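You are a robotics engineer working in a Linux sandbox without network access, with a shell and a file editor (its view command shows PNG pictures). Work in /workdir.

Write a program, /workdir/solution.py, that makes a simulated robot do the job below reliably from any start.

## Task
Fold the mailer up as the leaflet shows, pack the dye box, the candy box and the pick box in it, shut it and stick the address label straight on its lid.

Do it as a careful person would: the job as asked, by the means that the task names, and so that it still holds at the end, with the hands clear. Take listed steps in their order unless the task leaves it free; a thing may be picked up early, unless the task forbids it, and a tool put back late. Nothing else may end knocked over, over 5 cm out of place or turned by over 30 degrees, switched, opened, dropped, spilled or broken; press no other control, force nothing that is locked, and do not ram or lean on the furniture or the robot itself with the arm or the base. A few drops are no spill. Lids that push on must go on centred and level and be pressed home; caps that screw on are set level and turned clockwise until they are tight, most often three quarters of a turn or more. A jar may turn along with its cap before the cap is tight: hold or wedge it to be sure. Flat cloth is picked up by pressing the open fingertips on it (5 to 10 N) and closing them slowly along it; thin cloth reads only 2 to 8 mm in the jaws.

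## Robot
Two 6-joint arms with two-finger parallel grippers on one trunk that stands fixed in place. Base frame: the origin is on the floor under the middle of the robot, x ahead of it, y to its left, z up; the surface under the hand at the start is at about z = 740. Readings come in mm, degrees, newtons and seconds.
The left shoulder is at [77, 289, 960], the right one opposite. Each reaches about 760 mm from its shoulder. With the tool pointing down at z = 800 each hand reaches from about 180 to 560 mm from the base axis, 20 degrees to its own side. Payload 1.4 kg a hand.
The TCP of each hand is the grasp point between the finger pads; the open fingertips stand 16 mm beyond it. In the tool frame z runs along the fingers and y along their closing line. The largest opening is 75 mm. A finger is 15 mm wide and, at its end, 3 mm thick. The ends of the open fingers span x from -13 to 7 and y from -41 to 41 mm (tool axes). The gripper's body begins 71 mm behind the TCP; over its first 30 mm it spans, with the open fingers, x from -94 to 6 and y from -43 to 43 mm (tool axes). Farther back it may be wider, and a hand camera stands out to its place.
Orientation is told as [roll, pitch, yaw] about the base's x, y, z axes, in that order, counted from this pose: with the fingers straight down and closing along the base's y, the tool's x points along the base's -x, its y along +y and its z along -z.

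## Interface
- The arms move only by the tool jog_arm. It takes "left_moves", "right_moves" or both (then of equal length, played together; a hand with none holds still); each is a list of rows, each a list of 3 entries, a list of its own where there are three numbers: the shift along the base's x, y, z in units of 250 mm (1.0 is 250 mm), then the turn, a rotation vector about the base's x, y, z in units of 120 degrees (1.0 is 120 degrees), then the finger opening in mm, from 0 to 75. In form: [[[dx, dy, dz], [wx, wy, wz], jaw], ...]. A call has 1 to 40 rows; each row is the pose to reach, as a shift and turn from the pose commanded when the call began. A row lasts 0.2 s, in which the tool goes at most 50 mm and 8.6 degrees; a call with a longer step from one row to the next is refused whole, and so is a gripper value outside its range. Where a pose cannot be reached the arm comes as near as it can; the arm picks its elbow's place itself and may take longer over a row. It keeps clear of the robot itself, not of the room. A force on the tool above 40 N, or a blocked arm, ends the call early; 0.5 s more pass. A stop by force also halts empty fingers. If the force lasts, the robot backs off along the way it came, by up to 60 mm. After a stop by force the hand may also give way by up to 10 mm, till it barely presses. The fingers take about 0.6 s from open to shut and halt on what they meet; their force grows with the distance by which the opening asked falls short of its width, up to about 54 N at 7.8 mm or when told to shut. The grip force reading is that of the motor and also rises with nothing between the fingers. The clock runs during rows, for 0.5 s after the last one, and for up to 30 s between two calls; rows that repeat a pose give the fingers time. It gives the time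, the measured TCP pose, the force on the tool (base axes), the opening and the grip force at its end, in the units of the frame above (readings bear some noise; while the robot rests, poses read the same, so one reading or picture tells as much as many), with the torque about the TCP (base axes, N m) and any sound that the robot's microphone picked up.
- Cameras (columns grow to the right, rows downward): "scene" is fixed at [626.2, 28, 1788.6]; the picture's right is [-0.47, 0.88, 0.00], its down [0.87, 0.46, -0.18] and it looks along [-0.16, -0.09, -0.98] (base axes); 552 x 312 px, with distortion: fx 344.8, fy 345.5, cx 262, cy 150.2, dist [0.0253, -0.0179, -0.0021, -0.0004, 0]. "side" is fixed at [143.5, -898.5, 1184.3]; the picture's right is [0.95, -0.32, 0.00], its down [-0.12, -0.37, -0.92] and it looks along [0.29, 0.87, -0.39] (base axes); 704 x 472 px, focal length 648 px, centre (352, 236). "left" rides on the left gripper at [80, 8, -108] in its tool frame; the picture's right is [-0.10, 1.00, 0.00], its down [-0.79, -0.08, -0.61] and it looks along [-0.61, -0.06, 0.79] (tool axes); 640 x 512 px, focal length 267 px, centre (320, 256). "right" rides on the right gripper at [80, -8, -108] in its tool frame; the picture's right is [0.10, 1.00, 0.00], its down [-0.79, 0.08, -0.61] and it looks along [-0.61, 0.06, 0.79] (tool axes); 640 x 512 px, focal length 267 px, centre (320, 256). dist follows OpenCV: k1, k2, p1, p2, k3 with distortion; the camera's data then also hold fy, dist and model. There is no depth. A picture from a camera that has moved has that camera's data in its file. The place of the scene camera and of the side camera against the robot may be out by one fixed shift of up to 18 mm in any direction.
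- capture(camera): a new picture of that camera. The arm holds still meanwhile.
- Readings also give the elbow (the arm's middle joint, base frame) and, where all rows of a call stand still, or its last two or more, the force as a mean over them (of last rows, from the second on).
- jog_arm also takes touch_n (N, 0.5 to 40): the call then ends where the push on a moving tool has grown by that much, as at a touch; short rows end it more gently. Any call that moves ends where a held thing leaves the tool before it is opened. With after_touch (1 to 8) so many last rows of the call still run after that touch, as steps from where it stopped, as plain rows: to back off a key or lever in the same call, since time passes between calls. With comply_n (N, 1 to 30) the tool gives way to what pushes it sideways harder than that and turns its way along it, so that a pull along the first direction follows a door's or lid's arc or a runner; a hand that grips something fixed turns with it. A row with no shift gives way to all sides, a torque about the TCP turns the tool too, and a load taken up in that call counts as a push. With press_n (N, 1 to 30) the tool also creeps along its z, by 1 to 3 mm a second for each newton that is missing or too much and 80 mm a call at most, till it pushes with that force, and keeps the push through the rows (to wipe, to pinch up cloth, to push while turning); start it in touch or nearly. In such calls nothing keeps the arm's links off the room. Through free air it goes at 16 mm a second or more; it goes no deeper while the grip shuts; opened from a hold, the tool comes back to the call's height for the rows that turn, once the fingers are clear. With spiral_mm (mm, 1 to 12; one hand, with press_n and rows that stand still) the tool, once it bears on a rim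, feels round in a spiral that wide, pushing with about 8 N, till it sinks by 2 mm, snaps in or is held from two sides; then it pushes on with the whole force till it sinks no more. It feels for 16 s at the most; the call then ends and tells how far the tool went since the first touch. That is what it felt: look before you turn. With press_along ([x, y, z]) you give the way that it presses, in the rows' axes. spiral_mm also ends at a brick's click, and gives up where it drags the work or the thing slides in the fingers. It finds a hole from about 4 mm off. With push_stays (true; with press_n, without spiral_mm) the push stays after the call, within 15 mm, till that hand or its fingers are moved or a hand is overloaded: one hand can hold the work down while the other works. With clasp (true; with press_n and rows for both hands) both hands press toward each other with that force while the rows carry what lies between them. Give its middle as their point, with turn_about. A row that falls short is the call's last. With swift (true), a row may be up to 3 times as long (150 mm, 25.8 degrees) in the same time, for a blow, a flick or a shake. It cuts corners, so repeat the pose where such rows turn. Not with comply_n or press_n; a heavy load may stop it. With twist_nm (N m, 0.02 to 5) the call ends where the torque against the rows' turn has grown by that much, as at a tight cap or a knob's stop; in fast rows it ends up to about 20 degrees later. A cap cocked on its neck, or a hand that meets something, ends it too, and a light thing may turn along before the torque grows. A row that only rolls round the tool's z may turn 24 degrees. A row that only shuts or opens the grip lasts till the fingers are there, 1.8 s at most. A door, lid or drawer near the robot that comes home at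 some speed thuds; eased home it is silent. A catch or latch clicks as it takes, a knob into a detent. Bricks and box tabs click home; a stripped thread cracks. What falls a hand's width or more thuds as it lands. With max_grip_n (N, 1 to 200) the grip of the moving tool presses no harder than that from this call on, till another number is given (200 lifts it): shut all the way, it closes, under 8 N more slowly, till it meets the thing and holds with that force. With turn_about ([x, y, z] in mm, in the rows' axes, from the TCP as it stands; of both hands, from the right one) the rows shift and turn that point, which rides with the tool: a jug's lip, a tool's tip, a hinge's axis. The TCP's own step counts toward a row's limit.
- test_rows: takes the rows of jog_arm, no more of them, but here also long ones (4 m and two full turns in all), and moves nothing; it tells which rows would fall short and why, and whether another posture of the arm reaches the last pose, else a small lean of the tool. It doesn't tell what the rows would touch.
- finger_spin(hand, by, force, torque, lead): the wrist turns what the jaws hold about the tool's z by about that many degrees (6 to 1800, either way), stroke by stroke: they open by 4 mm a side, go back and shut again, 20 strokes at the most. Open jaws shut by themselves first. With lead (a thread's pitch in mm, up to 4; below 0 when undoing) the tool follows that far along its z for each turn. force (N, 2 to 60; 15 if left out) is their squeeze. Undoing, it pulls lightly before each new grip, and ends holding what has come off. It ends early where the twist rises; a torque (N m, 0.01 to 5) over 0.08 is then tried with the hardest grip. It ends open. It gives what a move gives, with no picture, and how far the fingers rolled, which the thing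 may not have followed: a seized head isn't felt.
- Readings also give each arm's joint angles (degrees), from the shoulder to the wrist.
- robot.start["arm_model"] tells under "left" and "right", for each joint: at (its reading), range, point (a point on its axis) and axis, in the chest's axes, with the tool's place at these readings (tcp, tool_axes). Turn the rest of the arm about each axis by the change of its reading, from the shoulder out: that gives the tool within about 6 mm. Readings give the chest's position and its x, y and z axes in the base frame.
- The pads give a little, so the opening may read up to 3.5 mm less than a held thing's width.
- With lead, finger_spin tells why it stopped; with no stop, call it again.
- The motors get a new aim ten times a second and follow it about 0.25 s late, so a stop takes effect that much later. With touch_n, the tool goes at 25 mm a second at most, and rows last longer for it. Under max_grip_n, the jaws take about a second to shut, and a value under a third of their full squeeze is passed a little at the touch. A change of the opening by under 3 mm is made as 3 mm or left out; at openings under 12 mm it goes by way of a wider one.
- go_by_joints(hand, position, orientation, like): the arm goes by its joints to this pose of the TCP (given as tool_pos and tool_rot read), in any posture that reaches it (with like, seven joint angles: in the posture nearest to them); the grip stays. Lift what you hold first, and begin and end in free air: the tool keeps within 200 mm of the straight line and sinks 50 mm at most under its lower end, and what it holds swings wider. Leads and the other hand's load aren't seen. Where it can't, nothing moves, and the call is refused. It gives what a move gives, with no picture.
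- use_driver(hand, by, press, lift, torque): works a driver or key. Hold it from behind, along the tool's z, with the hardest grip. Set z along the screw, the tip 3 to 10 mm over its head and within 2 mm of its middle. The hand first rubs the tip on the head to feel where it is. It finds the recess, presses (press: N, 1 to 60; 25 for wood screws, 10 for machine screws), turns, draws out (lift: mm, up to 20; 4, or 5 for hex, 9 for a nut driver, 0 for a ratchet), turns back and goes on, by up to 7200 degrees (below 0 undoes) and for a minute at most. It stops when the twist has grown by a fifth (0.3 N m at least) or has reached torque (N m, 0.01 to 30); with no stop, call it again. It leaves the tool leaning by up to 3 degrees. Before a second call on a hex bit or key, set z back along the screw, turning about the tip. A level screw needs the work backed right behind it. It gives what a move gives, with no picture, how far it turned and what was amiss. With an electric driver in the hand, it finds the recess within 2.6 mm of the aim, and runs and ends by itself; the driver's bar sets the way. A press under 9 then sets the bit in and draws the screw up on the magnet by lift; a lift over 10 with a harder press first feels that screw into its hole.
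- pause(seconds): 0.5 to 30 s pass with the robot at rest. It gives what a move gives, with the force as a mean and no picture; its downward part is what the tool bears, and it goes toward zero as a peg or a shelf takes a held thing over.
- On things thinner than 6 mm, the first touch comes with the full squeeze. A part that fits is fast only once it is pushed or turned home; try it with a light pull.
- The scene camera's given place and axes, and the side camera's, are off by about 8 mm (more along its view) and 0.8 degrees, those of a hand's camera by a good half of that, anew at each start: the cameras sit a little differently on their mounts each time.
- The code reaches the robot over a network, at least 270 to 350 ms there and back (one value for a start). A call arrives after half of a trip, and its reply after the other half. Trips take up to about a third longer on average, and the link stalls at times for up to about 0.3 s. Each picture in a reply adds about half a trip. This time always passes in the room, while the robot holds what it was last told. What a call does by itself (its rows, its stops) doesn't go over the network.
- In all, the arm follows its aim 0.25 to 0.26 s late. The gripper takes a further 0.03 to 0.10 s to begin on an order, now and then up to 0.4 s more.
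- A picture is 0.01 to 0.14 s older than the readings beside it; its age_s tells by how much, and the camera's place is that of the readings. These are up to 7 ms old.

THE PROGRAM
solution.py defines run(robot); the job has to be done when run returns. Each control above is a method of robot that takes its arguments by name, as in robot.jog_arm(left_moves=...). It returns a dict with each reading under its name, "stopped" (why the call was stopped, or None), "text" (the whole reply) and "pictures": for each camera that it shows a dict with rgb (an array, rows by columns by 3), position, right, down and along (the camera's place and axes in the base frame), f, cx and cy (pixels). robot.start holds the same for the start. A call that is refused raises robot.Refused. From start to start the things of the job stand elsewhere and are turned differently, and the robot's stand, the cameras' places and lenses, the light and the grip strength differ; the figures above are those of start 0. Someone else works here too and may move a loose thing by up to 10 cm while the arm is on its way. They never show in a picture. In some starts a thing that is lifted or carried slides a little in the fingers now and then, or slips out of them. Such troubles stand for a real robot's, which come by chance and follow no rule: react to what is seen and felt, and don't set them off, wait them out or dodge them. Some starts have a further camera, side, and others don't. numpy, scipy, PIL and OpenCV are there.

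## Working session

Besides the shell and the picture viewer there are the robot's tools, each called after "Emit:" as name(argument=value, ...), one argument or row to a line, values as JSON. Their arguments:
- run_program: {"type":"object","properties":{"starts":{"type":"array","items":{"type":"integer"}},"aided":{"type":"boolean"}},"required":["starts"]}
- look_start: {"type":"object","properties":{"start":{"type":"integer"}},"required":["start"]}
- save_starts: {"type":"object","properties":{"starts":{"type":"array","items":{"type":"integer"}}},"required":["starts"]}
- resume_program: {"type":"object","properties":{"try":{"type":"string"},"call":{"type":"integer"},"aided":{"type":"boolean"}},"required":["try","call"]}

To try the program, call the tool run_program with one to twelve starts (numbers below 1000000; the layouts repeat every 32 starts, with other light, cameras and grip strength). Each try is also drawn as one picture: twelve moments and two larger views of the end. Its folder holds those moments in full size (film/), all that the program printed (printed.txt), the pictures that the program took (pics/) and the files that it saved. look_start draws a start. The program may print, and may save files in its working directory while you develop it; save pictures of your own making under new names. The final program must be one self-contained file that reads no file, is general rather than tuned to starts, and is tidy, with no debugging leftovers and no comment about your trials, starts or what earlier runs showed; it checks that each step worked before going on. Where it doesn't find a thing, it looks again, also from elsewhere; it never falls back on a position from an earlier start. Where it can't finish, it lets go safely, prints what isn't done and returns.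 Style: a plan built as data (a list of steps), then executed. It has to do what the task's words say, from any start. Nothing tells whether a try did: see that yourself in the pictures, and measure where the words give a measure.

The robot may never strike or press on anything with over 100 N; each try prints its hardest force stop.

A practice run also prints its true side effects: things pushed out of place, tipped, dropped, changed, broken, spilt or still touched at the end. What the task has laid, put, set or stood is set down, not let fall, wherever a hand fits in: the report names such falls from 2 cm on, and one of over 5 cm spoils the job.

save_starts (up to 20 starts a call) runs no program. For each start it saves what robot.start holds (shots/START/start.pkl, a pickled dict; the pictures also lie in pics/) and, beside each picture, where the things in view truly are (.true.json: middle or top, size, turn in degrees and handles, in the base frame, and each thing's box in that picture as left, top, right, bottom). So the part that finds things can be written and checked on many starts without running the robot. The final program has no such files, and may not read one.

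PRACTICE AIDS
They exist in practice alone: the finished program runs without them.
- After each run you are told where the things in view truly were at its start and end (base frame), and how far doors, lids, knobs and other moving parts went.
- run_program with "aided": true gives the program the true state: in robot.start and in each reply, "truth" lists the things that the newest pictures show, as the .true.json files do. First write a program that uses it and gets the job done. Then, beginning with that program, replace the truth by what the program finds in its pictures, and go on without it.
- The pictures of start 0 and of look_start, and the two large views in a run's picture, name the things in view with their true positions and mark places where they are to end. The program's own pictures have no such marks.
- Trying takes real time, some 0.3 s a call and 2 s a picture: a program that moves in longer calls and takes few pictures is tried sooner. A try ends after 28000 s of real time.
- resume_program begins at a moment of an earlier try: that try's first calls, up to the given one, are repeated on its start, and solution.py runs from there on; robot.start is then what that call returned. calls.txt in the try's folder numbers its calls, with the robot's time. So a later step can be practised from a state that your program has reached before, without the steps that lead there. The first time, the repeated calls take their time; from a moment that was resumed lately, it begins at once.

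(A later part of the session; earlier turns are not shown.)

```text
truly, at the start (base frame, mm): mailer middle [433.0, -197.0, 741.0], turned -97.0 degrees; dye box middle [414.0, 159.0, 748.0], turned -140.0 degrees; mailer inside top [437.0, -197.0, 743.0], turned -97.0 degrees; candy box middle [656.0, 110.0, 748.0], turned -68.0 degrees; pick box middle [399.0, -512.0, 748.0], turned 164.0 degrees; address label middle [681.0, -429.0, 815.0], turned -86.0 degrees; mailer right front ear middle [325.0, -310.0, 741.0], turned to -0.0 degrees (shut 90.0, open 0.0); mailer left front ear middle [358.0, -59.0, 741.0], turned to -0.0 degrees (shut 90.0, open 0.0); mailer front wall middle [341.0, -185.0, 741.0], turned to 0.0 degrees (shut 90.0, open 0.0); mailer right outer wall middle [416.0, -334.0, 741.0], turned to -0.0 degrees (shut 90.0, open 0.0); mailer right wall top middle [411.0, -372.0, 741.0], turned to 0.0 degrees (shut 90.0, open 0.0); mailer right inner wall middle [406.0, -409.0, 741.0], turned to 0.0 degrees (shut 90.0, open 0.0); mailer left wall top middle [456.0, -21.0, 741.0], turned to 0.0 degrees (shut 90.0, open 0.0); mailer left inner wall middle [461.0, 16.0, 741.0], turned to 0.0 degrees (shut 90.0, open 0.0); mailer left outer wall middle [451.0, -59.0, 741.0], turned to -0.0 degrees (shut 90.0, open 0.0); fresh egg middle [368.0, 257.0, 772.0], turned -90.0 degrees
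truly, at the end (base frame, mm): mailer middle [407.0, -94.0, 741.0], turned -102.0 degrees; address label middle [407.0, -101.0, 811.0], turned -101.0 degrees; fresh egg middle [368.0, 319.0, 772.0], turned -90.0 degrees; fresh egg middle [368.0, 381.0, 772.0], turned -90.0 degrees; fresh egg middle [368.0, 257.0, 772.0], turned -90.0 degrees; mailer right wall top middle [385.0, -191.0, 812.0], turned to 80.0 degrees (shut 90.0, open 0.0); fresh egg middle [440.0, 319.0, 772.0], turned -90.0 degrees; rack handle middle [357.0, 456.0, 762.0], turned -90.0 degrees; fresh egg middle [440.0, 381.0, 772.0], turned -90.0 degrees; pulp tray middle [404.0, 319.0, 749.0], turned -90.0 degrees; fresh egg middle [440.0, 257.0, 772.0], turned -90.0 degrees; mailer right outer wall middle [385.0, -195.0, 777.0], turned to 89.7 degrees (shut 90.0, open 0.0); mailer right lid wing middle [388.0, -184.0, 783.0], turned to 89.2 degrees (shut 90.0, open 0.0); mailer right inner wall middle [386.0, -188.0, 778.0], turned to 99.3 degrees (shut 90.0, open 0.0); water beaker middle [482.0, 438.0, 773.0], turned -90.0 degrees; mailer lid middle [407.0, -94.0, 809.0], turned to 91.2 degrees (shut 90.0, open 0.0)
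truly, parts that move: mailer right front ear turns from 90 (shut) to 0 (open) degrees: -0 at the start, -44.4 to 157.4 on the way, 89.5 at the end; mailer left front ear turns from 90 (shut) to 0 (open) degrees: -0 at the start, -44.4 to 157.8 on the way, 89.5 at the end; mailer front wall turns from 90 (shut) to 0 (open) degrees: 0 at the start, 0 to 152.3 on the way, 89.3 at the end; mailer right outer wall turns from 90 (shut) to 0 (open) degrees: -0 at the start, -0.3 to 90.3 on the way, 89.7 at the end; mailer right wall top turns from 90 (shut) to 0 (open) degrees: 0 at the start, -0.6 to 94.7 on the way, 80 at the end; mailer right inner wall turns from 90 (shut) to 0 (open) degrees: 0 at the start, 0 to 112.2 on the way, 99.3 at the end; mailer left wall top turns from 90 (shut) to 0 (open) degrees: 0 at the start, -1.3 to 97.4 on the way, 83.1 at the end; mailer left inner wall turns from 90 (shut) to 0 (open) degrees: 0 at the start, 0 to 107.6 on the way, 96.3 at the end
0 survey n43 t72 M 442,-197,-97 d9,0,-0 
   drag_box p23 ('candy box', 0, '558,65')
1 lay_out n144 t277 M 406,-78,-107 d10,-1,-0 RBE=69
2 fold_back_ear n163 t313 M 406,-77,-107 d10,-0,-0 RBE=86
3 crease_inner_wall n177 t340 M 403,-76,-108 d6,1,-1 RIW=15
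   look 45 n 237 share 0.94 LBE 99/89
   look 46 n 241 share 0.88 LBE 99/89
4 fold_back_ear n241 t468 M 412,-84,-109 d11,1,-0 LBE=89
5 crease_inner_wall n256 t497 M 410,-83,-110 d10,-0,0 LIW=20
6 crease_front_wall n278 t547 M 419,-87,-111 d7,-1,0 
7 fold_front_wall n323 t669 M 410,-70,-91 d10,1,-0 RFE=-24 FW=84
8 fold_front_ear n342 t720 M 409,-73,-91 d10,-2,-0 RFE=88 LFE=-24
9 fold_front_ear n360 t766 M 410,-70,-92 d10,1,-1 LFE=88
10 raise_back_wall n367 t781 M 406,-73,-92 d6,-2,-1 
11 raise_back_wall n378 t801 M 407,-72,-92 d7,-0,0 BW=28
12 raise_back_wall n389 t822 M 410,-73,-92 d8,-1,-1 RBE=90 BW=56
13 set_back_wall_upright n391 t824 M 417,-76,-92 d7,-2,1 BW=86
14 fold_right_wall n406 t858 M 417,-76,-92 d7,-2,1 
15 fold_left_wall n439 t927 M 419,-98,-102 d-42,72,-19 ROW=90 LFE=83 RWT=80 RIW=100
   drag_box p69 ('dye box', 0, '685,149')
16 pack_box n486 t1022 M 420,-100,-101 d7,-2,-0 LOW=90 LWT=83 LFE=90 LIW=96 LBE=90 BW=89
17 pack_box n508 t1067 M 420,-100,-101 d7,-2,-0 
18 pack_box n531 t1114 M 422,-98,-102 d9,0,-1 
19 fold_wing n553 t1167 M 421,-96,-101 d8,-1,-0 RLW=89
20 fold_wing n575 t1220 M 418,-96,-102 d8,-1,-0 
21 fold_flap n606 t1294 M 417,-100,-102 d8,-4,-1 LLW=88
   look 102 n 611 share 0.78 L -2/nan TF 89/82
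22 shut_lid n630 t1353 M 415,-97,-103 d8,-3,-1 L=91 TF=89
23 take_label n640 t1381 M 415,-97,-103 d8,-3,-1 
24 stick_label n659 t1426 M 415,-94,-102 d8,0,-0 
   look 108 n 661 share 0.44 
   find_label_over p110 (([7.5, 5.2], 4.5), 'true', (([6.8, 1.5], 1.0), 811.0))
25 press_label n694 t1486 M 412,-94,-102 d5,-0,-0 
end M 412,-94,-102 d5,-0,-0 RFE=90 FW=89 ROW=90 RBE=90 LOW=90 LWT=83 LFE=90 LIW=96 LBE=90 RWT=80 RIW=99 LLW=89 BW=91 L=91 RLW=89 TF=88 real 2120

start 81: the program ran to its end; ended at 1412 s after 679 calls; force stops 0; side effects: none; picture: runs/136_start81/film.png
truly, at the start (base frame, mm): mailer middle [417.0, -70.0, 741.0], turned -64.0 degrees; dye box middle [339.0, 260.0, 748.0], turned -129.0 degrees; mailer inside top [421.0, -68.0, 743.0], turned -64.0 degrees; candy box middle [452.0, 275.0, 748.0], turned -16.0 degrees; pick box middle [337.0, -327.0, 748.0], turned -145.0 degrees; address label middle [631.0, -251.0, 815.0], turned -73.0 degrees; mailer left front ear middle [278.0, 2.0, 741.0], turned to -0.0 degrees (shut 90.0, open 0.0); mailer left inner wall middle [322.0, 122.0, 741.0], turned to 0.0 degrees (shut 90.0, open 0.0); mailer left wall top middle [339.0, 88.0, 741.0], turned to 0.0 degrees (shut 90.0, open 0.0); mailer front wall middle [333.0, -112.0, 741.0], turned to 0.0 degrees (shut 90.0, open 0.0); mailer left outer wall middle [356.0, 54.0, 741.0], turned to -0.0 degrees (shut 90.0, open 0.0); mailer right front ear middle [390.0, -224.0, 741.0], turned to -0.0 degrees (shut 90.0, open 0.0); mailer left back ear middle [445.0, 84.0, 741.0], turned to 0.0 degrees (shut 90.0, open 0.0); mailer right outer wall middle [479.0, -194.0, 741.0], turned to -0.0 degrees (shut 90.0, open 0.0); mailer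 right wall top middle [496.0, -229.0, 741.0], turned to 0.0 degrees (shut 90.0, open 0.0); mailer back wall middle [502.0, -29.0, 741.0], turned to -0.0 degrees (shut 90.0, open 0.0)
truly, at the end (base frame, mm): address label middle [347.0, -331.0, 902.0], turned -161.0 degrees; fresh egg middle [318.0, 406.0, 772.0], turned -90.0 degrees; fresh egg middle [390.0, 406.0, 772.0], turned -90.0 degrees; fresh egg middle [318.0, 468.0, 772.0], turned -90.0 degrees; fresh egg middle [390.0, 468.0, 772.0], turned -90.0 degrees; pulp tray middle [354.0, 468.0, 749.0], turned -90.0 degrees; mailer right wall top middle [383.0, -129.0, 812.0], turned to 81.4 degrees (shut 90.0, open 0.0); fresh egg middle [318.0, 530.0, 772.0], turned -90.0 degrees; fresh egg middle [390.0, 530.0, 772.0], turned -90.0 degrees; mailer right outer wall middle [383.0, -132.0, 777.0], turned to 89.7 degrees (shut 90.0, open 0.0); mailer right inner wall middle [384.0, -125.0, 778.0], turned to 97.9 degrees (shut 90.0, open 0.0); mailer right lid wing middle [385.0, -121.0, 783.0], turned to 89.2 degrees (shut 90.0, open 0.0); cooker lid middle [537.0, 478.0, 778.0], turned -88.0 degrees; mailer left wall top middle [389.0, 72.0, 812.0], turned to 81.1 degrees (shut 90.0, open 0.0); rack handle middle [307.0, 605.0, 762.0], turned -90.0 degrees; water beaker middle [432.0, 588.0, 773.0], turned -90.0 degrees
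truly, parts that move: mailer left front ear turns from 90 (shut) to 0 (open) degrees: -0 at the start, -46.5 to 157.9 on the way, 89.5 at the end; mailer left inner wall turns from 90 (shut) to 0 (open) degrees: 0 at the start, 0 to 108.5 on the way, 98.2 at the end; mailer left wall top turns from 90 (shut) to 0 (open) degrees: 0 at the start, -1.2 to 97.9 on the way, 81.1 at the end; mailer front wall turns from 90 (shut) to 0 (open) degrees: 0 at the start, 0 to 152.9 on the way, 89.3 at the end; mailer left outer wall turns from 90 (shut) to 0 (open) degrees: -0 at the start, -0.3 to 90.1 on the way, 89.7 at the end; mailer right front ear turns from 90 (shut) to 0 (open) degrees: -0 at the start, -46.5 to 156.8 on the way, 89.5 at the end; mailer left back ear turns from 90 (shut) to 0 (open) degrees: 0 at the start, 0 to 160 on the way, 89.5 at the end; mailer right outer wall turns from 90 (shut) to 0 (open) degrees: -0 at the start, -1.1 to 90.3 on the way, 89.7 at the end
0 survey n47 t77 M 422,-71,-64 d5,-1,0 
1 lay_out n164 t316 M 387,-41,-83 d6,-1,-0 RBE=69
2 fold_back_ear n181 t348 M 387,-41,-83 d6,-1,-0 RBE=88
3 crease_inner_wall n195 t374 M 386,-42,-83 d6,-2,-0 RIW=19
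4 fold_back_ear n258 t496 M 388,-35,-87 d6,-1,0 LBE=88
5 crease_inner_wall n272 t522 M 387,-33,-87 d5,-0,0 LIW=19
   look 53 n 275 share 0.96 RBE 93/88
6 crease_front_wall n294 t571 M 397,-33,-88 d5,-2,-0 
7 fold_front_wall n337 t686 M 389,-12,-93 d5,-0,-1 FW=83 RFE=-25
8 fold_front_ear n354 t732 M 388,-14,-92 d4,-2,-0 RFE=87 LFE=-25
9 fold_front_ear n371 t776 M 388,-12,-92 d6,0,0 LFE=88
10 raise_back_wall n378 t790 M 385,-13,-92 d3,-1,-0 
11 raise_back_wall n389 t811 M 386,-14,-92 d3,-3,-0 BW=28
12 raise_back_wall n400 t831 M 388,-13,-93 d4,-1,-0 BW=54
13 set_back_wall_upright n402 t834 M 394,-15,-93 d2,-1,-0 BW=86
14 fold_right_wall n419 t871 M 394,-15,-93 d2,-1,-0 
   look 69 n 421 share 0.48 
   look 70 n 423 share 0.53 
15 fold_left_wall n452 t934 M 392,-26,-90 d-5,-0,1 LFE=76 RIW=99 RWT=81 ROW=90
   look 75 n 465 share 0.52 
16 pack_box n474 t979 M 397,-30,-91 d4,-2,-0 LFE=90 LIW=99 LOW=90 LWT=81 BW=89
   look 81 n 487 share 0.54 
17 pack_box n496 t1024 M 396,-30,-91 d3,-2,-0 
   look 87 n 510 share 0.50 
18 pack_box n519 t1069 M 397,-29,-91 d4,-1,-0 
19 fold_wing n541 t1120 M 397,-28,-91 d5,-1,-0 RLW=88
20 fold_wing n563 t1174 M 394,-31,-92 d2,-1,0 
21 fold_flap n592 t1244 M 394,-33,-91 d3,-3,0 LLW=88
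22 shut_lid n616 t1301 M 389,-29,-92 d3,-1,0 L=91 TF=89
23 take_label n626 t1327 M 389,-29,-92 d3,-1,0 
24 stick_label n645 t1369 M 390,-28,-92 d4,-0,0 
   look 107 n 647 share 0.46 
   find_label_over p109 (None, 'true', (([68.9, 31.4], -82.0), 879.0))
Could not press the label down: the label does not lie straight on the lid
   n 651 ['press_label:2432']
   look 111 n 663 share 0.44 
   find_label_over p113 (None, 'true', (([59.9, 33.1], -82.0), 887.0))
Could not press the label down: the label does not lie straight on the lid
   n 667 ['press_label:2432']
FAILED 25 n 677 RuntimeError('step') []
end M 388,-30,-91 d2,-2,1 FW=89 RFE=90 LLW=89 LFE=90 RIW=98 RWT=81 ROW=90 LIW=98 LBE=90 LOW=90 LWT=81 BW=91 L=91 TF=88 RBE=90 RLW=89 real 1990

start 85: the program ran to its end; ended at 214 s after 131 calls; force stops 0; side effects: none; picture: runs/136_start85/film.png
truly, at the start (base frame, mm): mailer middle [451.0, -50.0, 741.0], turned -105.0 degrees; dye box middle [407.0, 215.0, 748.0], turned -179.0 degrees; mailer inside top [455.0, -51.0, 743.0], turned -105.0 degrees; candy box middle [524.0, 254.0, 748.0], turned -17.0 degrees; pick box middle [507.0, -326.0, 748.0], turned 22.0 degrees; address label middle [652.0, -317.0, 815.0], turned -74.0 degrees; fresh egg middle [418.0, 468.0, 772.0], turned -90.0 degrees; fresh egg middle [418.0, 406.0, 772.0], turned -90.0 degrees; fresh egg middle [418.0, 530.0, 772.0], turned -90.0 degrees; pulp tray middle [454.0, 468.0, 749.0], turned -90.0 degrees; rack handle middle [407.0, 605.0, 762.0], turned -90.0 degrees; fresh egg middle [490.0, 468.0, 772.0], turned -90.0 degrees; fresh egg middle [490.0, 406.0, 772.0], turned -90.0 degrees; fresh egg middle [490.0, 530.0, 772.0], turned -90.0 degrees; mailer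 right inner wall middle [396.0, -258.0, 741.0], turned to 0.0 degrees (shut 90.0, open 0.0); water beaker middle [532.0, 588.0, 773.0], turned -90.0 degrees
truly, at the end (base frame, mm): mailer middle [451.0, -50.0, 741.0], turned -105.0 degrees; dye box middle [407.0, 215.0, 748.0], turned -179.0 degrees; mailer inside top [455.0, -51.0, 743.0], turned -105.0 degrees; candy box middle [524.0, 254.0, 748.0], turned -17.0 degrees; pick box middle [507.0, -326.0, 748.0], turned 22.0 degrees; address label middle [652.0, -317.0, 815.0], turned -74.0 degrees; fresh egg middle [418.0, 406.0, 772.0], turned -90.0 degrees; fresh egg middle [418.0, 468.0, 772.0], turned -90.0 degrees; mailer right inner wall middle [396.0, -258.0, 741.0], turned to 0.0 degrees (shut 90.0, open 0.0); fresh egg middle [490.0, 406.0, 772.0], turned -90.0 degrees; mailer right wall top middle [406.0, -221.0, 741.0], turned to 0.0 degrees (shut 90.0, open 0.0); pulp tray middle [454.0, 468.0, 749.0], turned -90.0 degrees; fresh egg middle [490.0, 468.0, 772.0], turned -90.0 degrees; mailer right outer wall middle [415.0, -184.0, 741.0], turned to -0.0 degrees (shut 90.0, open 0.0); mailer right front ear middle [329.0, -149.0, 741.0], turned to -0.0 degrees (shut 90.0, open 0.0); fresh egg middle [490.0, 530.0, 772.0], turned -90.0 degrees
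truly, parts that move: mailer right inner wall turns from 90 (shut) to 0 (open) degrees: 0 at the start, 0 to 0 on the way, 0 at the end; mailer left front ear turns from 90 (shut) to 0 (open) degrees: -0 at the start, -0 to -0 on the way, -0 at the end; mailer left inner wall turns from 90 (shut) to 0 (open) degrees: 0 at the start, 0 to 0 on the way, 0 at the end; mailer left wall top turns from 90 (shut) to 0 (open) degrees: 0 at the start, 0 to 0 on the way, 0 at the end; mailer right wall top turns from 90 (shut) to 0 (open) degrees: 0 at the start, 0 to 0 on the way, 0 at the end; mailer right outer wall turns from 90 (shut) to 0 (open) degrees: -0 at the start, -0 to -0 on the way, -0 at the end; mailer right front ear turns from 90 (shut) to 0 (open) degrees: -0 at the start, -0 to -0 on the way, -0 at the end; mailer right back ear turns from 90 (shut) to 0 (open) degrees: 0 at the start, 0 to 0 on the way, 0 at the end
0 survey n45 t73 M 451,-48,-104 d-0,2,1 
Could not lay the blank out: the dye box cannot be set aside
   n 77 ['lay_out:1642', 'park_boxes:2115', 'park_box:2089']
Could not lay the blank out: the dye box cannot be set aside
   n 119 ['lay_out:1642', 'park_boxes:2115', 'park_box:2089']
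FAILED 1 n 129 RuntimeError('step') []
end M 451,-48,-104 d-0,2,1  real 281

start 94: the program ran to its end; ended at 1473 s after 686 calls; force stops 0; side effects: none; picture: runs/136_start94/film.png
truly, at the start (base frame, mm): mailer middle [432.0, 31.0, 741.0], turned -89.0 degrees; dye box middle [293.0, 299.0, 748.0], turned -114.0 degrees; mailer inside top [436.0, 31.0, 743.0], turned -89.0 degrees; candy box middle [564.0, 330.0, 748.0], turned 77.0 degrees; pick box middle [403.0, -301.0, 748.0], turned -86.0 degrees; address label middle [575.0, -278.0, 815.0], turned -76.0 degrees; mailer left front ear middle [337.0, 155.0, 741.0], turned to -0.0 degrees (shut 90.0, open 0.0); mailer front wall middle [339.0, 28.0, 741.0], turned to 0.0 degrees (shut 90.0, open 0.0); mailer left outer wall middle [429.0, 169.0, 741.0], turned to -0.0 degrees (shut 90.0, open 0.0); mailer right front ear middle [343.0, -98.0, 741.0], turned to -0.0 degrees (shut 90.0, open 0.0); mailer left wall top middle [428.0, 208.0, 741.0], turned to 0.0 degrees (shut 90.0, open 0.0); mailer left inner wall middle [427.0, 245.0, 741.0], turned to 0.0 degrees (shut 90.0, open 0.0); mailer right wall top middle [436.0, -146.0, 741.0], turned to 0.0 degrees (shut 90.0, open 0.0); mailer right outer wall middle [436.0, -108.0, 741.0], turned to -0.0 degrees (shut 90.0, open 0.0); mailer right inner wall middle [437.0, -184.0, 741.0], turned to 0.0 degrees (shut 90.0, open 0.0); mailer left back ear middle [522.0, 159.0, 741.0], turned to 0.0 degrees (shut 90.0, open 0.0)
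truly, at the end (base frame, mm): mailer middle [404.0, -6.0, 741.0], turned -94.0 degrees; address label middle [403.0, -15.0, 811.0], turned -95.0 degrees; fresh egg middle [318.0, 456.0, 772.0], turned -90.0 degrees; fresh egg middle [390.0, 456.0, 772.0], turned -90.0 degrees; fresh egg middle [318.0, 518.0, 772.0], turned -90.0 degrees; fresh egg middle [390.0, 518.0, 772.0], turned -90.0 degrees; pulp tray middle [354.0, 518.0, 749.0], turned -90.0 degrees; mailer right wall top middle [397.0, -106.0, 812.0], turned to 80.9 degrees (shut 90.0, open 0.0); mailer left wall top middle [411.0, 94.0, 812.0], turned to 82.2 degrees (shut 90.0, open 0.0); mailer right outer wall middle [397.0, -109.0, 777.0], turned to 89.7 degrees (shut 90.0, open 0.0); fresh egg middle [318.0, 580.0, 772.0], turned -90.0 degrees; mailer right inner wall middle [397.0, -102.0, 778.0], turned to 98.4 degrees (shut 90.0, open 0.0); mailer right lid wing middle [399.0, -98.0, 783.0], turned to 89.2 degrees (shut 90.0, open 0.0); fresh egg middle [390.0, 580.0, 772.0], turned -90.0 degrees; mailer left outer wall middle [411.0, 97.0, 777.0], turned to 89.7 degrees (shut 90.0, open 0.0); mailer left inner wall middle [410.0, 90.0, 778.0], turned to 97.1 degrees (shut 90.0, open 0.0)
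truly, parts that move: mailer left front ear turns from 90 (shut) to 0 (open) degrees: -0 at the start, -43.6 to 157.7 on the way, 89.5 at the end; mailer front wall turns from 90 (shut) to 0 (open) degrees: 0 at the start, 0 to 152.1 on the way, 89.3 at the end; mailer left outer wall turns from 90 (shut) to 0 (open) degrees: -0 at the start, -1.8 to 90.3 on the way, 89.7 at the end; mailer right front ear turns from 90 (shut) to 0 (open) degrees: -0 at the start, -43.6 to 157.1 on the way, 89.5 at the end; mailer left wall top turns from 90 (shut) to 0 (open) degrees: 0 at the start, -0.4 to 98.1 on the way, 82.2 at the end; mailer left inner wall turns from 90 (shut) to 0 (open) degrees: 0 at the start, 0 to 108.2 on the way, 97.1 at the end; mailer right wall top turns from 90 (shut) to 0 (open) degrees: 0 at the start, -0.5 to 97.6 on the way, 80.9 at the end; mailer right outer wall turns from 90 (shut) to 0 (open) degrees: -0 at the start, -0.7 to 90.4 on the way, 89.7 at the end
0 survey n45 t77 M 427,33,-88 d-5,2,1 
1 lay_out n136 t263 M 394,-7,-91 d-4,2,0 LBE=67
2 fold_back_ear n199 t391 M 394,-9,-89 d-4,3,0 RBE=88
3 crease_inner_wall n224 t440 M 389,-10,-87 d-5,3,1 RIW=17
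4 fold_back_ear n242 t477 M 390,-11,-87 d-4,2,1 LBE=88
5 crease_inner_wall n256 t504 M 386,-9,-88 d-6,3,0 LIW=16
6 crease_front_wall n278 t554 M 393,-9,-88 d-5,1,1 FW=29
7 fold_front_wall n336 t704 M 405,-3,-88 d-4,2,1 LFE=-23 FW=83
8 fold_front_ear n354 t751 M 403,-4,-89 d-5,1,0 RFE=88 FW=86
9 fold_front_ear n371 t797 M 405,-1,-89 d-5,4,1 LFE=88
10 raise_back_wall n378 t812 M 402,-2,-90 d-8,3,0 
11 raise_back_wall n389 t832 M 403,-2,-90 d-6,2,0 BW=27
12 raise_back_wall n400 t853 M 405,-0,-90 d-6,4,-0 BW=57
13 set_back_wall_upright n402 t855 M 414,-1,-92 d-5,4,0 BW=86
14 fold_right_wall n421 t895 M 414,-1,-92 d-6,4,0 
15 fold_left_wall n454 t961 M 393,4,-90 d-32,5,3 LFE=79 RWT=80 ROW=90 RIW=100
16 pack_box n476 t1004 M 400,-4,-92 d-6,1,-0 LIW=97 LWT=82 LOW=90 LBE=90 LFE=90
17 pack_box n498 t1051 M 400,-4,-92 d-6,1,-0 
18 pack_box n521 t1097 M 400,-1,-92 d-6,4,0 
19 fold_wing n543 t1152 M 400,-2,-91 d-7,1,0 RLW=87
20 fold_wing n567 t1210 M 399,-2,-92 d-8,4,-0 
21 fold_flap n596 t1282 M 401,-9,-92 d-5,-2,0 LLW=89
22 shut_lid n620 t1340 M 397,-6,-93 d-7,0,1 L=91 TF=89
23 take_label n630 t1367 M 397,-6,-93 d-7,0,1 
24 stick_label n649 t1410 M 397,-4,-94 d-7,2,0 
   find_label_over p108 (([8.4, 2.5], 0.0), 'true', (([9.0, -0.4], -1.0), 811.0))
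25 press_label n684 t1472 M 397,-2,-94 d-7,4,0 
end M 397,-2,-94 d-7,4,0 LIW=97 LWT=82 LOW=90 RFE=90 LBE=90 LFE=90 RWT=81 ROW=90 RIW=98 FW=89 BW=91 LLW=89 L=91 RBE=90 RLW=89 TF=88 real 2109

start 95: the program ran to its end; ended at 1467 s after 686 calls; force stops 0; side effects: none; picture: runs/136_start95/film.png
truly, at the start (base frame, mm): mailer middle [339.0, -15.0, 741.0], turned -75.0 degrees; dye box middle [251.0, 311.0, 748.0], turned -152.0 degrees; mailer inside top [343.0, -14.0, 743.0], turned -75.0 degrees; candy box middle [364.0, 309.0, 748.0], turned 137.0 degrees; pick box middle [271.0, -282.0, 748.0], turned 162.0 degrees; address label middle [481.0, -283.0, 815.0], turned -83.0 degrees; mailer left outer wall middle [303.0, 119.0, 741.0], turned to -0.0 degrees (shut 90.0, open 0.0); mailer right outer wall middle [374.0, -149.0, 741.0], turned to -0.0 degrees (shut 90.0, open 0.0); mailer right wall top middle [384.0, -186.0, 741.0], turned to 0.0 degrees (shut 90.0, open 0.0); mailer left wall top middle [294.0, 156.0, 741.0], turned to 0.0 degrees (shut 90.0, open 0.0); mailer right inner wall middle [394.0, -223.0, 741.0], turned to 0.0 degrees (shut 90.0, open 0.0); mailer right front ear middle [282.0, -161.0, 741.0], turned to -0.0 degrees (shut 90.0, open 0.0); mailer left back ear middle [396.0, 131.0, 741.0], turned to 0.0 degrees (shut 90.0, open 0.0); mailer left inner wall middle [284.0, 192.0, 741.0], turned to 0.0 degrees (shut 90.0, open 0.0); mailer left front ear middle [217.0, 83.0, 741.0], turned to -0.0 degrees (shut 90.0, open 0.0); mailer right back ear middle [461.0, -114.0, 741.0], turned to 0.0 degrees (shut 90.0, open 0.0)
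truly, at the end (base frame, mm): address label middle [367.0, -342.0, 906.0], turned -147.0 degrees; fresh egg middle [340.0, 406.0, 772.0], turned -90.0 degrees; fresh egg middle [268.0, 406.0, 772.0], turned -90.0 degrees; mailer right wall top middle [375.0, -168.0, 812.0], turned to 83.1 degrees (shut 90.0, open 0.0); fresh egg middle [340.0, 468.0, 772.0], turned -90.0 degrees; fresh egg middle [268.0, 468.0, 772.0], turned -90.0 degrees; mailer right outer wall middle [374.0, -172.0, 777.0], turned to 89.6 degrees (shut 90.0, open 0.0); mailer right lid wing middle [378.0, -161.0, 783.0], turned to 89.2 degrees (shut 90.0, open 0.0); mailer right inner wall middle [376.0, -165.0, 778.0], turned to 96.3 degrees (shut 90.0, open 0.0); pulp tray middle [304.0, 468.0, 749.0], turned -90.0 degrees; label feeder middle [515.0, -278.0, 777.0], turned -84.0 degrees; fresh egg middle [340.0, 530.0, 772.0], turned -90.0 degrees; fresh egg middle [268.0, 530.0, 772.0], turned -90.0 degrees; cooker lid middle [487.0, 478.0, 778.0], turned -88.0 degrees; mailer lid middle [398.0, -71.0, 809.0], turned to 91.1 degrees (shut 90.0, open 0.0); water beaker middle [382.0, 588.0, 773.0], turned -90.0 degrees
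truly, parts that move: mailer left outer wall turns from 90 (shut) to 0 (open) degrees: -0 at the start, -0.1 to 90.2 on the way, 89.6 at the end; mailer right outer wall turns from 90 (shut) to 0 (open) degrees: -0 at the start, -1.1 to 90.4 on the way, 89.6 at the end; mailer right wall top turns from 90 (shut) to 0 (open) degrees: 0 at the start, -1.6 to 96.7 on the way, 83.1 at the end; mailer left wall top turns from 90 (shut) to 0 (open) degrees: 0 at the start, -0.5 to 98.1 on the way, 82.9 at the end; mailer right inner wall turns from 90 (shut) to 0 (open) degrees: 0 at the start, 0 to 108.2 on the way, 96.3 at the end; mailer right front ear turns from 90 (shut) to 0 (open) degrees: -0 at the start, -43.7 to 157.5 on the way, 89.5 at the end; mailer left back ear turns from 90 (shut) to 0 (open) degrees: 0 at the start, 0 to 158.8 on the way, 89.5 at the end; mailer left inner wall turns from 90 (shut) to 0 (open) degrees: 0 at the start, 0 to 107.5 on the way, 96.4 at the end
0 survey n51 t84 M 337,-13,-75 d-2,2,-0 
1 lay_out n153 t303 M 370,72,-91 d-0,1,-1 RBE=72
2 fold_back_ear n171 t337 M 370,72,-91 d0,1,-1 RBE=88
3 crease_inner_wall n185 t364 M 367,71,-90 d-2,0,-0 RIW=18
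4 fold_back_ear n245 t488 M 366,75,-91 d-1,0,0 LBE=87
5 crease_inner_wall n258 t513 M 363,78,-92 d-2,3,0 LIW=17
6 crease_front_wall n279 t560 M 370,76,-92 d-2,3,0 FW=28
7 fold_front_wall n334 t701 M 364,29,-88 d-1,3,-0 LFE=-23 FW=83
8 fold_front_ear n351 t748 M 363,28,-88 d-1,2,-0 RFE=88
9 fold_front_ear n367 t792 M 363,30,-88 d-1,3,-0 LFE=88
10 raise_back_wall n374 t807 M 359,27,-88 d-5,1,-0 
11 raise_back_wall n385 t828 M 360,27,-88 d-5,-0,-0 LBE=90 BW=28
12 raise_back_wall n396 t848 M 364,30,-89 d-1,3,-1 BW=57
13 set_back_wall_upright n398 t851 M 369,29,-88 d-4,2,-0 BW=86
14 fold_right_wall n415 t889 M 371,28,-88 d-5,1,0 
15 fold_left_wall n449 t957 M 395,-75,-102 d1,-55,-14 ROW=90 RWT=82 RIW=98 LFE=78
16 pack_box n471 t1004 M 395,-70,-101 d-2,1,0 LIW=97 LWT=83 LOW=90 LFE=90
17 pack_box n493 t1051 M 396,-73,-102 d-3,1,-0 
18 pack_box n520 t1102 M 396,-73,-102 d-3,1,-0 
19 fold_wing n544 t1160 M 399,-70,-102 d-1,2,0 RLW=88
20 fold_wing n570 t1220 M 394,-72,-103 d-3,1,-1 
   look 103 n 580 share 0.50 L 1/-1 TF -1/nan
21 fold_flap n601 t1296 M 396,-75,-102 d-3,-1,-0 LLW=88
22 shut_lid n625 t1354 M 395,-70,-103 d-3,1,-0 L=91 TF=88
23 take_label n635 t1381 M 395,-70,-103 d-3,1,-0 
24 stick_label n654 t1424 M 395,-70,-103 d-3,1,-0 
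   find_label_over p115 (None, 'true', (([71.1, 52.3], 266.0), 881.0))
Could not press the label down: the label does not lie straight on the lid
   n 658 ['press_label:2432']
   find_label_over p119 (None, 'true', (([80.8, 41.2], 274.0), 875.0))
Could not press the label down: the label does not lie straight on the lid
   n 674 ['press_label:2432']
FAILED 25 n 684 RuntimeError('step') []
end M 394,-69,-103 d-4,2,-0 ROW=90 RWT=83 RIW=96 RFE=90 RBE=90 LLW=89 LIW=96 LWT=83 LOW=90 LBE=90 LFE=90 BW=91 FW=89 L=91 RLW=89 TF=88 real 2067
```

```bash
cd /workdir && ls runs | tail -15 && wc -l src/*.py && cat solution.py && cat dev.py
```

```text
135_start5
135_start6
135_start9
136_start65
136_start68
136_start71
136_start74
136_start76
136_start77
136_start78
136_start80
136_start81
136_start85
136_start94
136_start95
   121 src/a_geometry.py
   383 src/b_arm.py
   126 src/c_mailer.py
   272 src/d_view.py
   127 src/d_view2.py
   109 src/e_rig.py
   118 src/f_survey.py
   107 src/g_place.py
   149 src/h_fold.py
   374 src/i_fold.py
   299 src/j_pack.py
   157 src/k_shut.py
    98 src/l_label.py
    67 src/z_plan.py
  2507 total
import sys; sys.path.insert(0,'/workdir')
import dev
def run(robot): dev.main(robot,override=False,attempts=2)
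"""development wrapper: logging and truth (not part of the final program)"""
import sys,pickle,time,traceback,os,glob,re
sys.path.insert(0,'/workdir')
import numpy as np
import job
from job import *
np.set_printoptions(precision=1,suppress=True,linewidth=200)
T={};NOW={};PICS=[];MOVES=[];LOOKS=[];N=[0];J=[None];CFG=dict(override=False,last=99,verbose=False,attempts=2)
RUN=os.path.basename(os.getcwd());START=int(RUN.split('start')[-1].split('_')[0]) if 'start' in RUN else -1
def short(n): return ''.join(w[0] for w in n.split()).upper()
_call=Rig.call
def call(self,control,**a):
    N[0]+=1
    r=_call(self,control,**a)
    read={k:v for k,v in self.last.items() if k not in('pictures','truth','text')}
    if control=='capture':
        NOW.clear()
        for t in r.get('truth') or []: T[t['name']]=NOW[t['name']]=t
        PICS.append(dict(cam=a['camera'],pic={k:v for k,v in r['pictures'][a['camera']].items() if k!='rgb'},read=read,n=N[0],truth=r.get('truth'),
                         png=cv2.imencode('.png',r['pictures'][a['camera']]['rgb'])[1],mailer=copy.deepcopy(J[0].mailer) if J[0] else None))
    else: MOVES.append(dict(n=N[0],control=control,kw={k:v for k,v in a.items() if not k.endswith('moves')},read=read,aim={h.name:h.aim for h in self.hands},
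                            where=[f.name+':%d'%f.lineno for f in traceback.extract_stack()[-8:-1] if f.filename.endswith('job.py')]))
    if r.get('heard') and 'click' not in r['heard']: print('   heard',N[0],r['heard'][:60])
    return r
Rig.call=call
def true_angles(src=None): return {k[7:]:t['now'] for k,t in (src or NOW).items() if k.startswith('mailer ') and 'now' in t}
_locate=job.locate
def locate(views,mailer,spans,*a,**k):
    t0=time.process_time();seen,share=_locate(views,mailer,spans,*a,**k);tr=true_angles()
    LOOKS.append(dict(pic=len(PICS)-1,prior=copy.deepcopy(mailer),spans=spans,args=(a,k),seen=copy.deepcopy(seen),share=share,cpu=time.process_time()-t0))
    bad=[n for n in spans if n in tr and abs(tr[n]-seen.angles[n])>5]
    if bad or share<.55 or CFG['verbose']: print('   look',len(PICS)-1,'n',N[0],'share %.2f'%share,' '.join('%s %.0f/%.0f'%(short(n),seen.angles[n],tr.get(n,np.nan)) for n in spans))
    if CFG['override']:
        for n in bad: seen.angles[n]=tr[n]
    return seen,share
job.locate=locate
def traced(name,show):
    f=getattr(job,name)
    def g(*a,**k):
        r=f(*a,**k);t=show(r,*a)
        if t: print('  ',name,'p%d'%(len(PICS)-1),t)
        return r
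    setattr(job,name,g)
def rel(p,m): return p and (m.to_local(p.origin)[:2].round(1).tolist(),round(float(p.yaw-m.yaw),1))
def true_label():
    l,m=T.get('address label'),T.get('mailer');return l and m and (rel(Frame(*l['centre'][:2],l['yaw']),Frame(*m['centre'][:2],m['yaw'])),l['centre'][2])
traced('sits_well',lambda r,*a:'' if r[0] else (a[2],float(r[1])));traced('drag_box',lambda r,j,h,n,b:(n,b,'%.0f,%.0f'%(j.boxes[n].x,j.boxes[n].y)));traced('bring_mailer',lambda r,j:r) if 0 else None
traced('find_label_over',lambda r,v,m,h:(rel(r,m),'true',true_label()))
_let_go=job.let_go
def let_go(j):
    print('   n',N[0],[f.name+':%d'%f.lineno for f in traceback.extract_tb(sys.exc_info()[2])][1:4])
    try: j.rig.call('capture',camera='scene')
    except Trouble: pass
    _let_go(j)
job.let_go=let_go
def save(**k):
    j=J[0];pickle.dump(dict(pics=PICS,moves=MOVES,looks=LOOKS,cal={h.name:h.calibration.values for h in j.rig.hands},wood={h.name:h.wood for h in j.rig.hands},**k),open('log.pkl','wb'))
def keep(j,i):
    robot,last=j.rig.robot,j.rig.last;j.rig.robot=None;j.rig.last={k:v for k,v in last.items() if k not in('pictures','truth')}
    os.makedirs('/workdir/states',exist_ok=True)
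    pickle.dump((j,i,N[0],T),open('/workdir/states/%s_%02d_%d_%.1f.pkl'%(RUN,i,N[0],last['time']),'wb'));j.rig.robot,j.rig.last=robot,last
def restore(robot):
    t=robot.start['time'];c=[]
    for f in glob.glob('/workdir/states/*_start%d_*.pkl'%START):
        c.append((abs(float(f[:-4].split('_')[-1])-t),f))
    f=min(c)[1];j,i,N[0],tt=pickle.load(open(f,'rb'));T.update(tt);j.rig.robot,j.rig.last=robot,robot.start
    print('resumed',os.path.basename(f),'dt %.1f'%min(c)[0]);return j,i
def state(j):
    m=j.mailer;t=T.get('mailer');s='M %.0f,%.0f,%.0f'%(m.x,m.y,m.yaw)
    if t: s+=' d%.0f,%.0f,%.0f'%(m.x-t['centre'][0],m.y-t['centre'][1],wrap(m.yaw-t['yaw']))
    return s
def main(robot,**cfg):
    CFG.update(cfg);first=0
    if robot.start['time']>1: j,first=restore(robot)
    else: j=Job(robot)
    J[0]=j;old=true_angles(T) if T else {};t0=time.time()
    try:
        for i,step in list(enumerate(PLAN))[first:CFG['last']+1]:
            if i>first: keep(j,i)
            if not perform(j,*step,attempts=CFG['attempts']): raise RuntimeError('step')
            new=true_angles(T) if T else {}
            print(i,step[1].__name__,'n%d t%.0f'%(N[0],j.rig.last['time']),state(j),' '.join('%s=%.0f'%(short(k),v) for k,v in new.items() if abs(v-old.get(k,0))>3));old=new
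        keep(j,i+1)
    except Exception as e:
        print('FAILED',i,'n',N[0],repr(e)[:250],[f.name+':%d'%f.lineno for f in traceback.extract_tb(e.__traceback__)][2:])
    for c in ('scene','side'):
        try: j.rig.call('capture',camera=c)
        except Trouble: pass
    print('end',state(j),' '.join('%s=%.0f'%(short(k),v) for k,v in true_angles(T).items() if abs(v)>3),'real %.0f'%(time.time()-t0));save()
def tell(j,tag,hand=None,cams=('side','scene'),only=None):
    a={}
    for c in cams:
        try: j.rig.call('capture',camera=c);a.update(true_angles())
        except Trouble: pass
    s=''
    if hand:
        sp=hand.spot();s='tip %s jaw %.1f g%.0f F %s'%(sp.tip.round(1),hand.opening,j.rig.last[hand.name+'_gripper_force'],vec(*j.rig.last[hand.name+'_contact_force']).round())
    t=T['mailer'];print(tag,'p%d'%(len(PICS)-1),s,'M',t['centre'],t['yaw'],' '.join('%s=%.0f'%(short(k),v) for k,v in sorted(a.items()) if abs(v)>3 and (only is None or any(o in k for o in only))))
```

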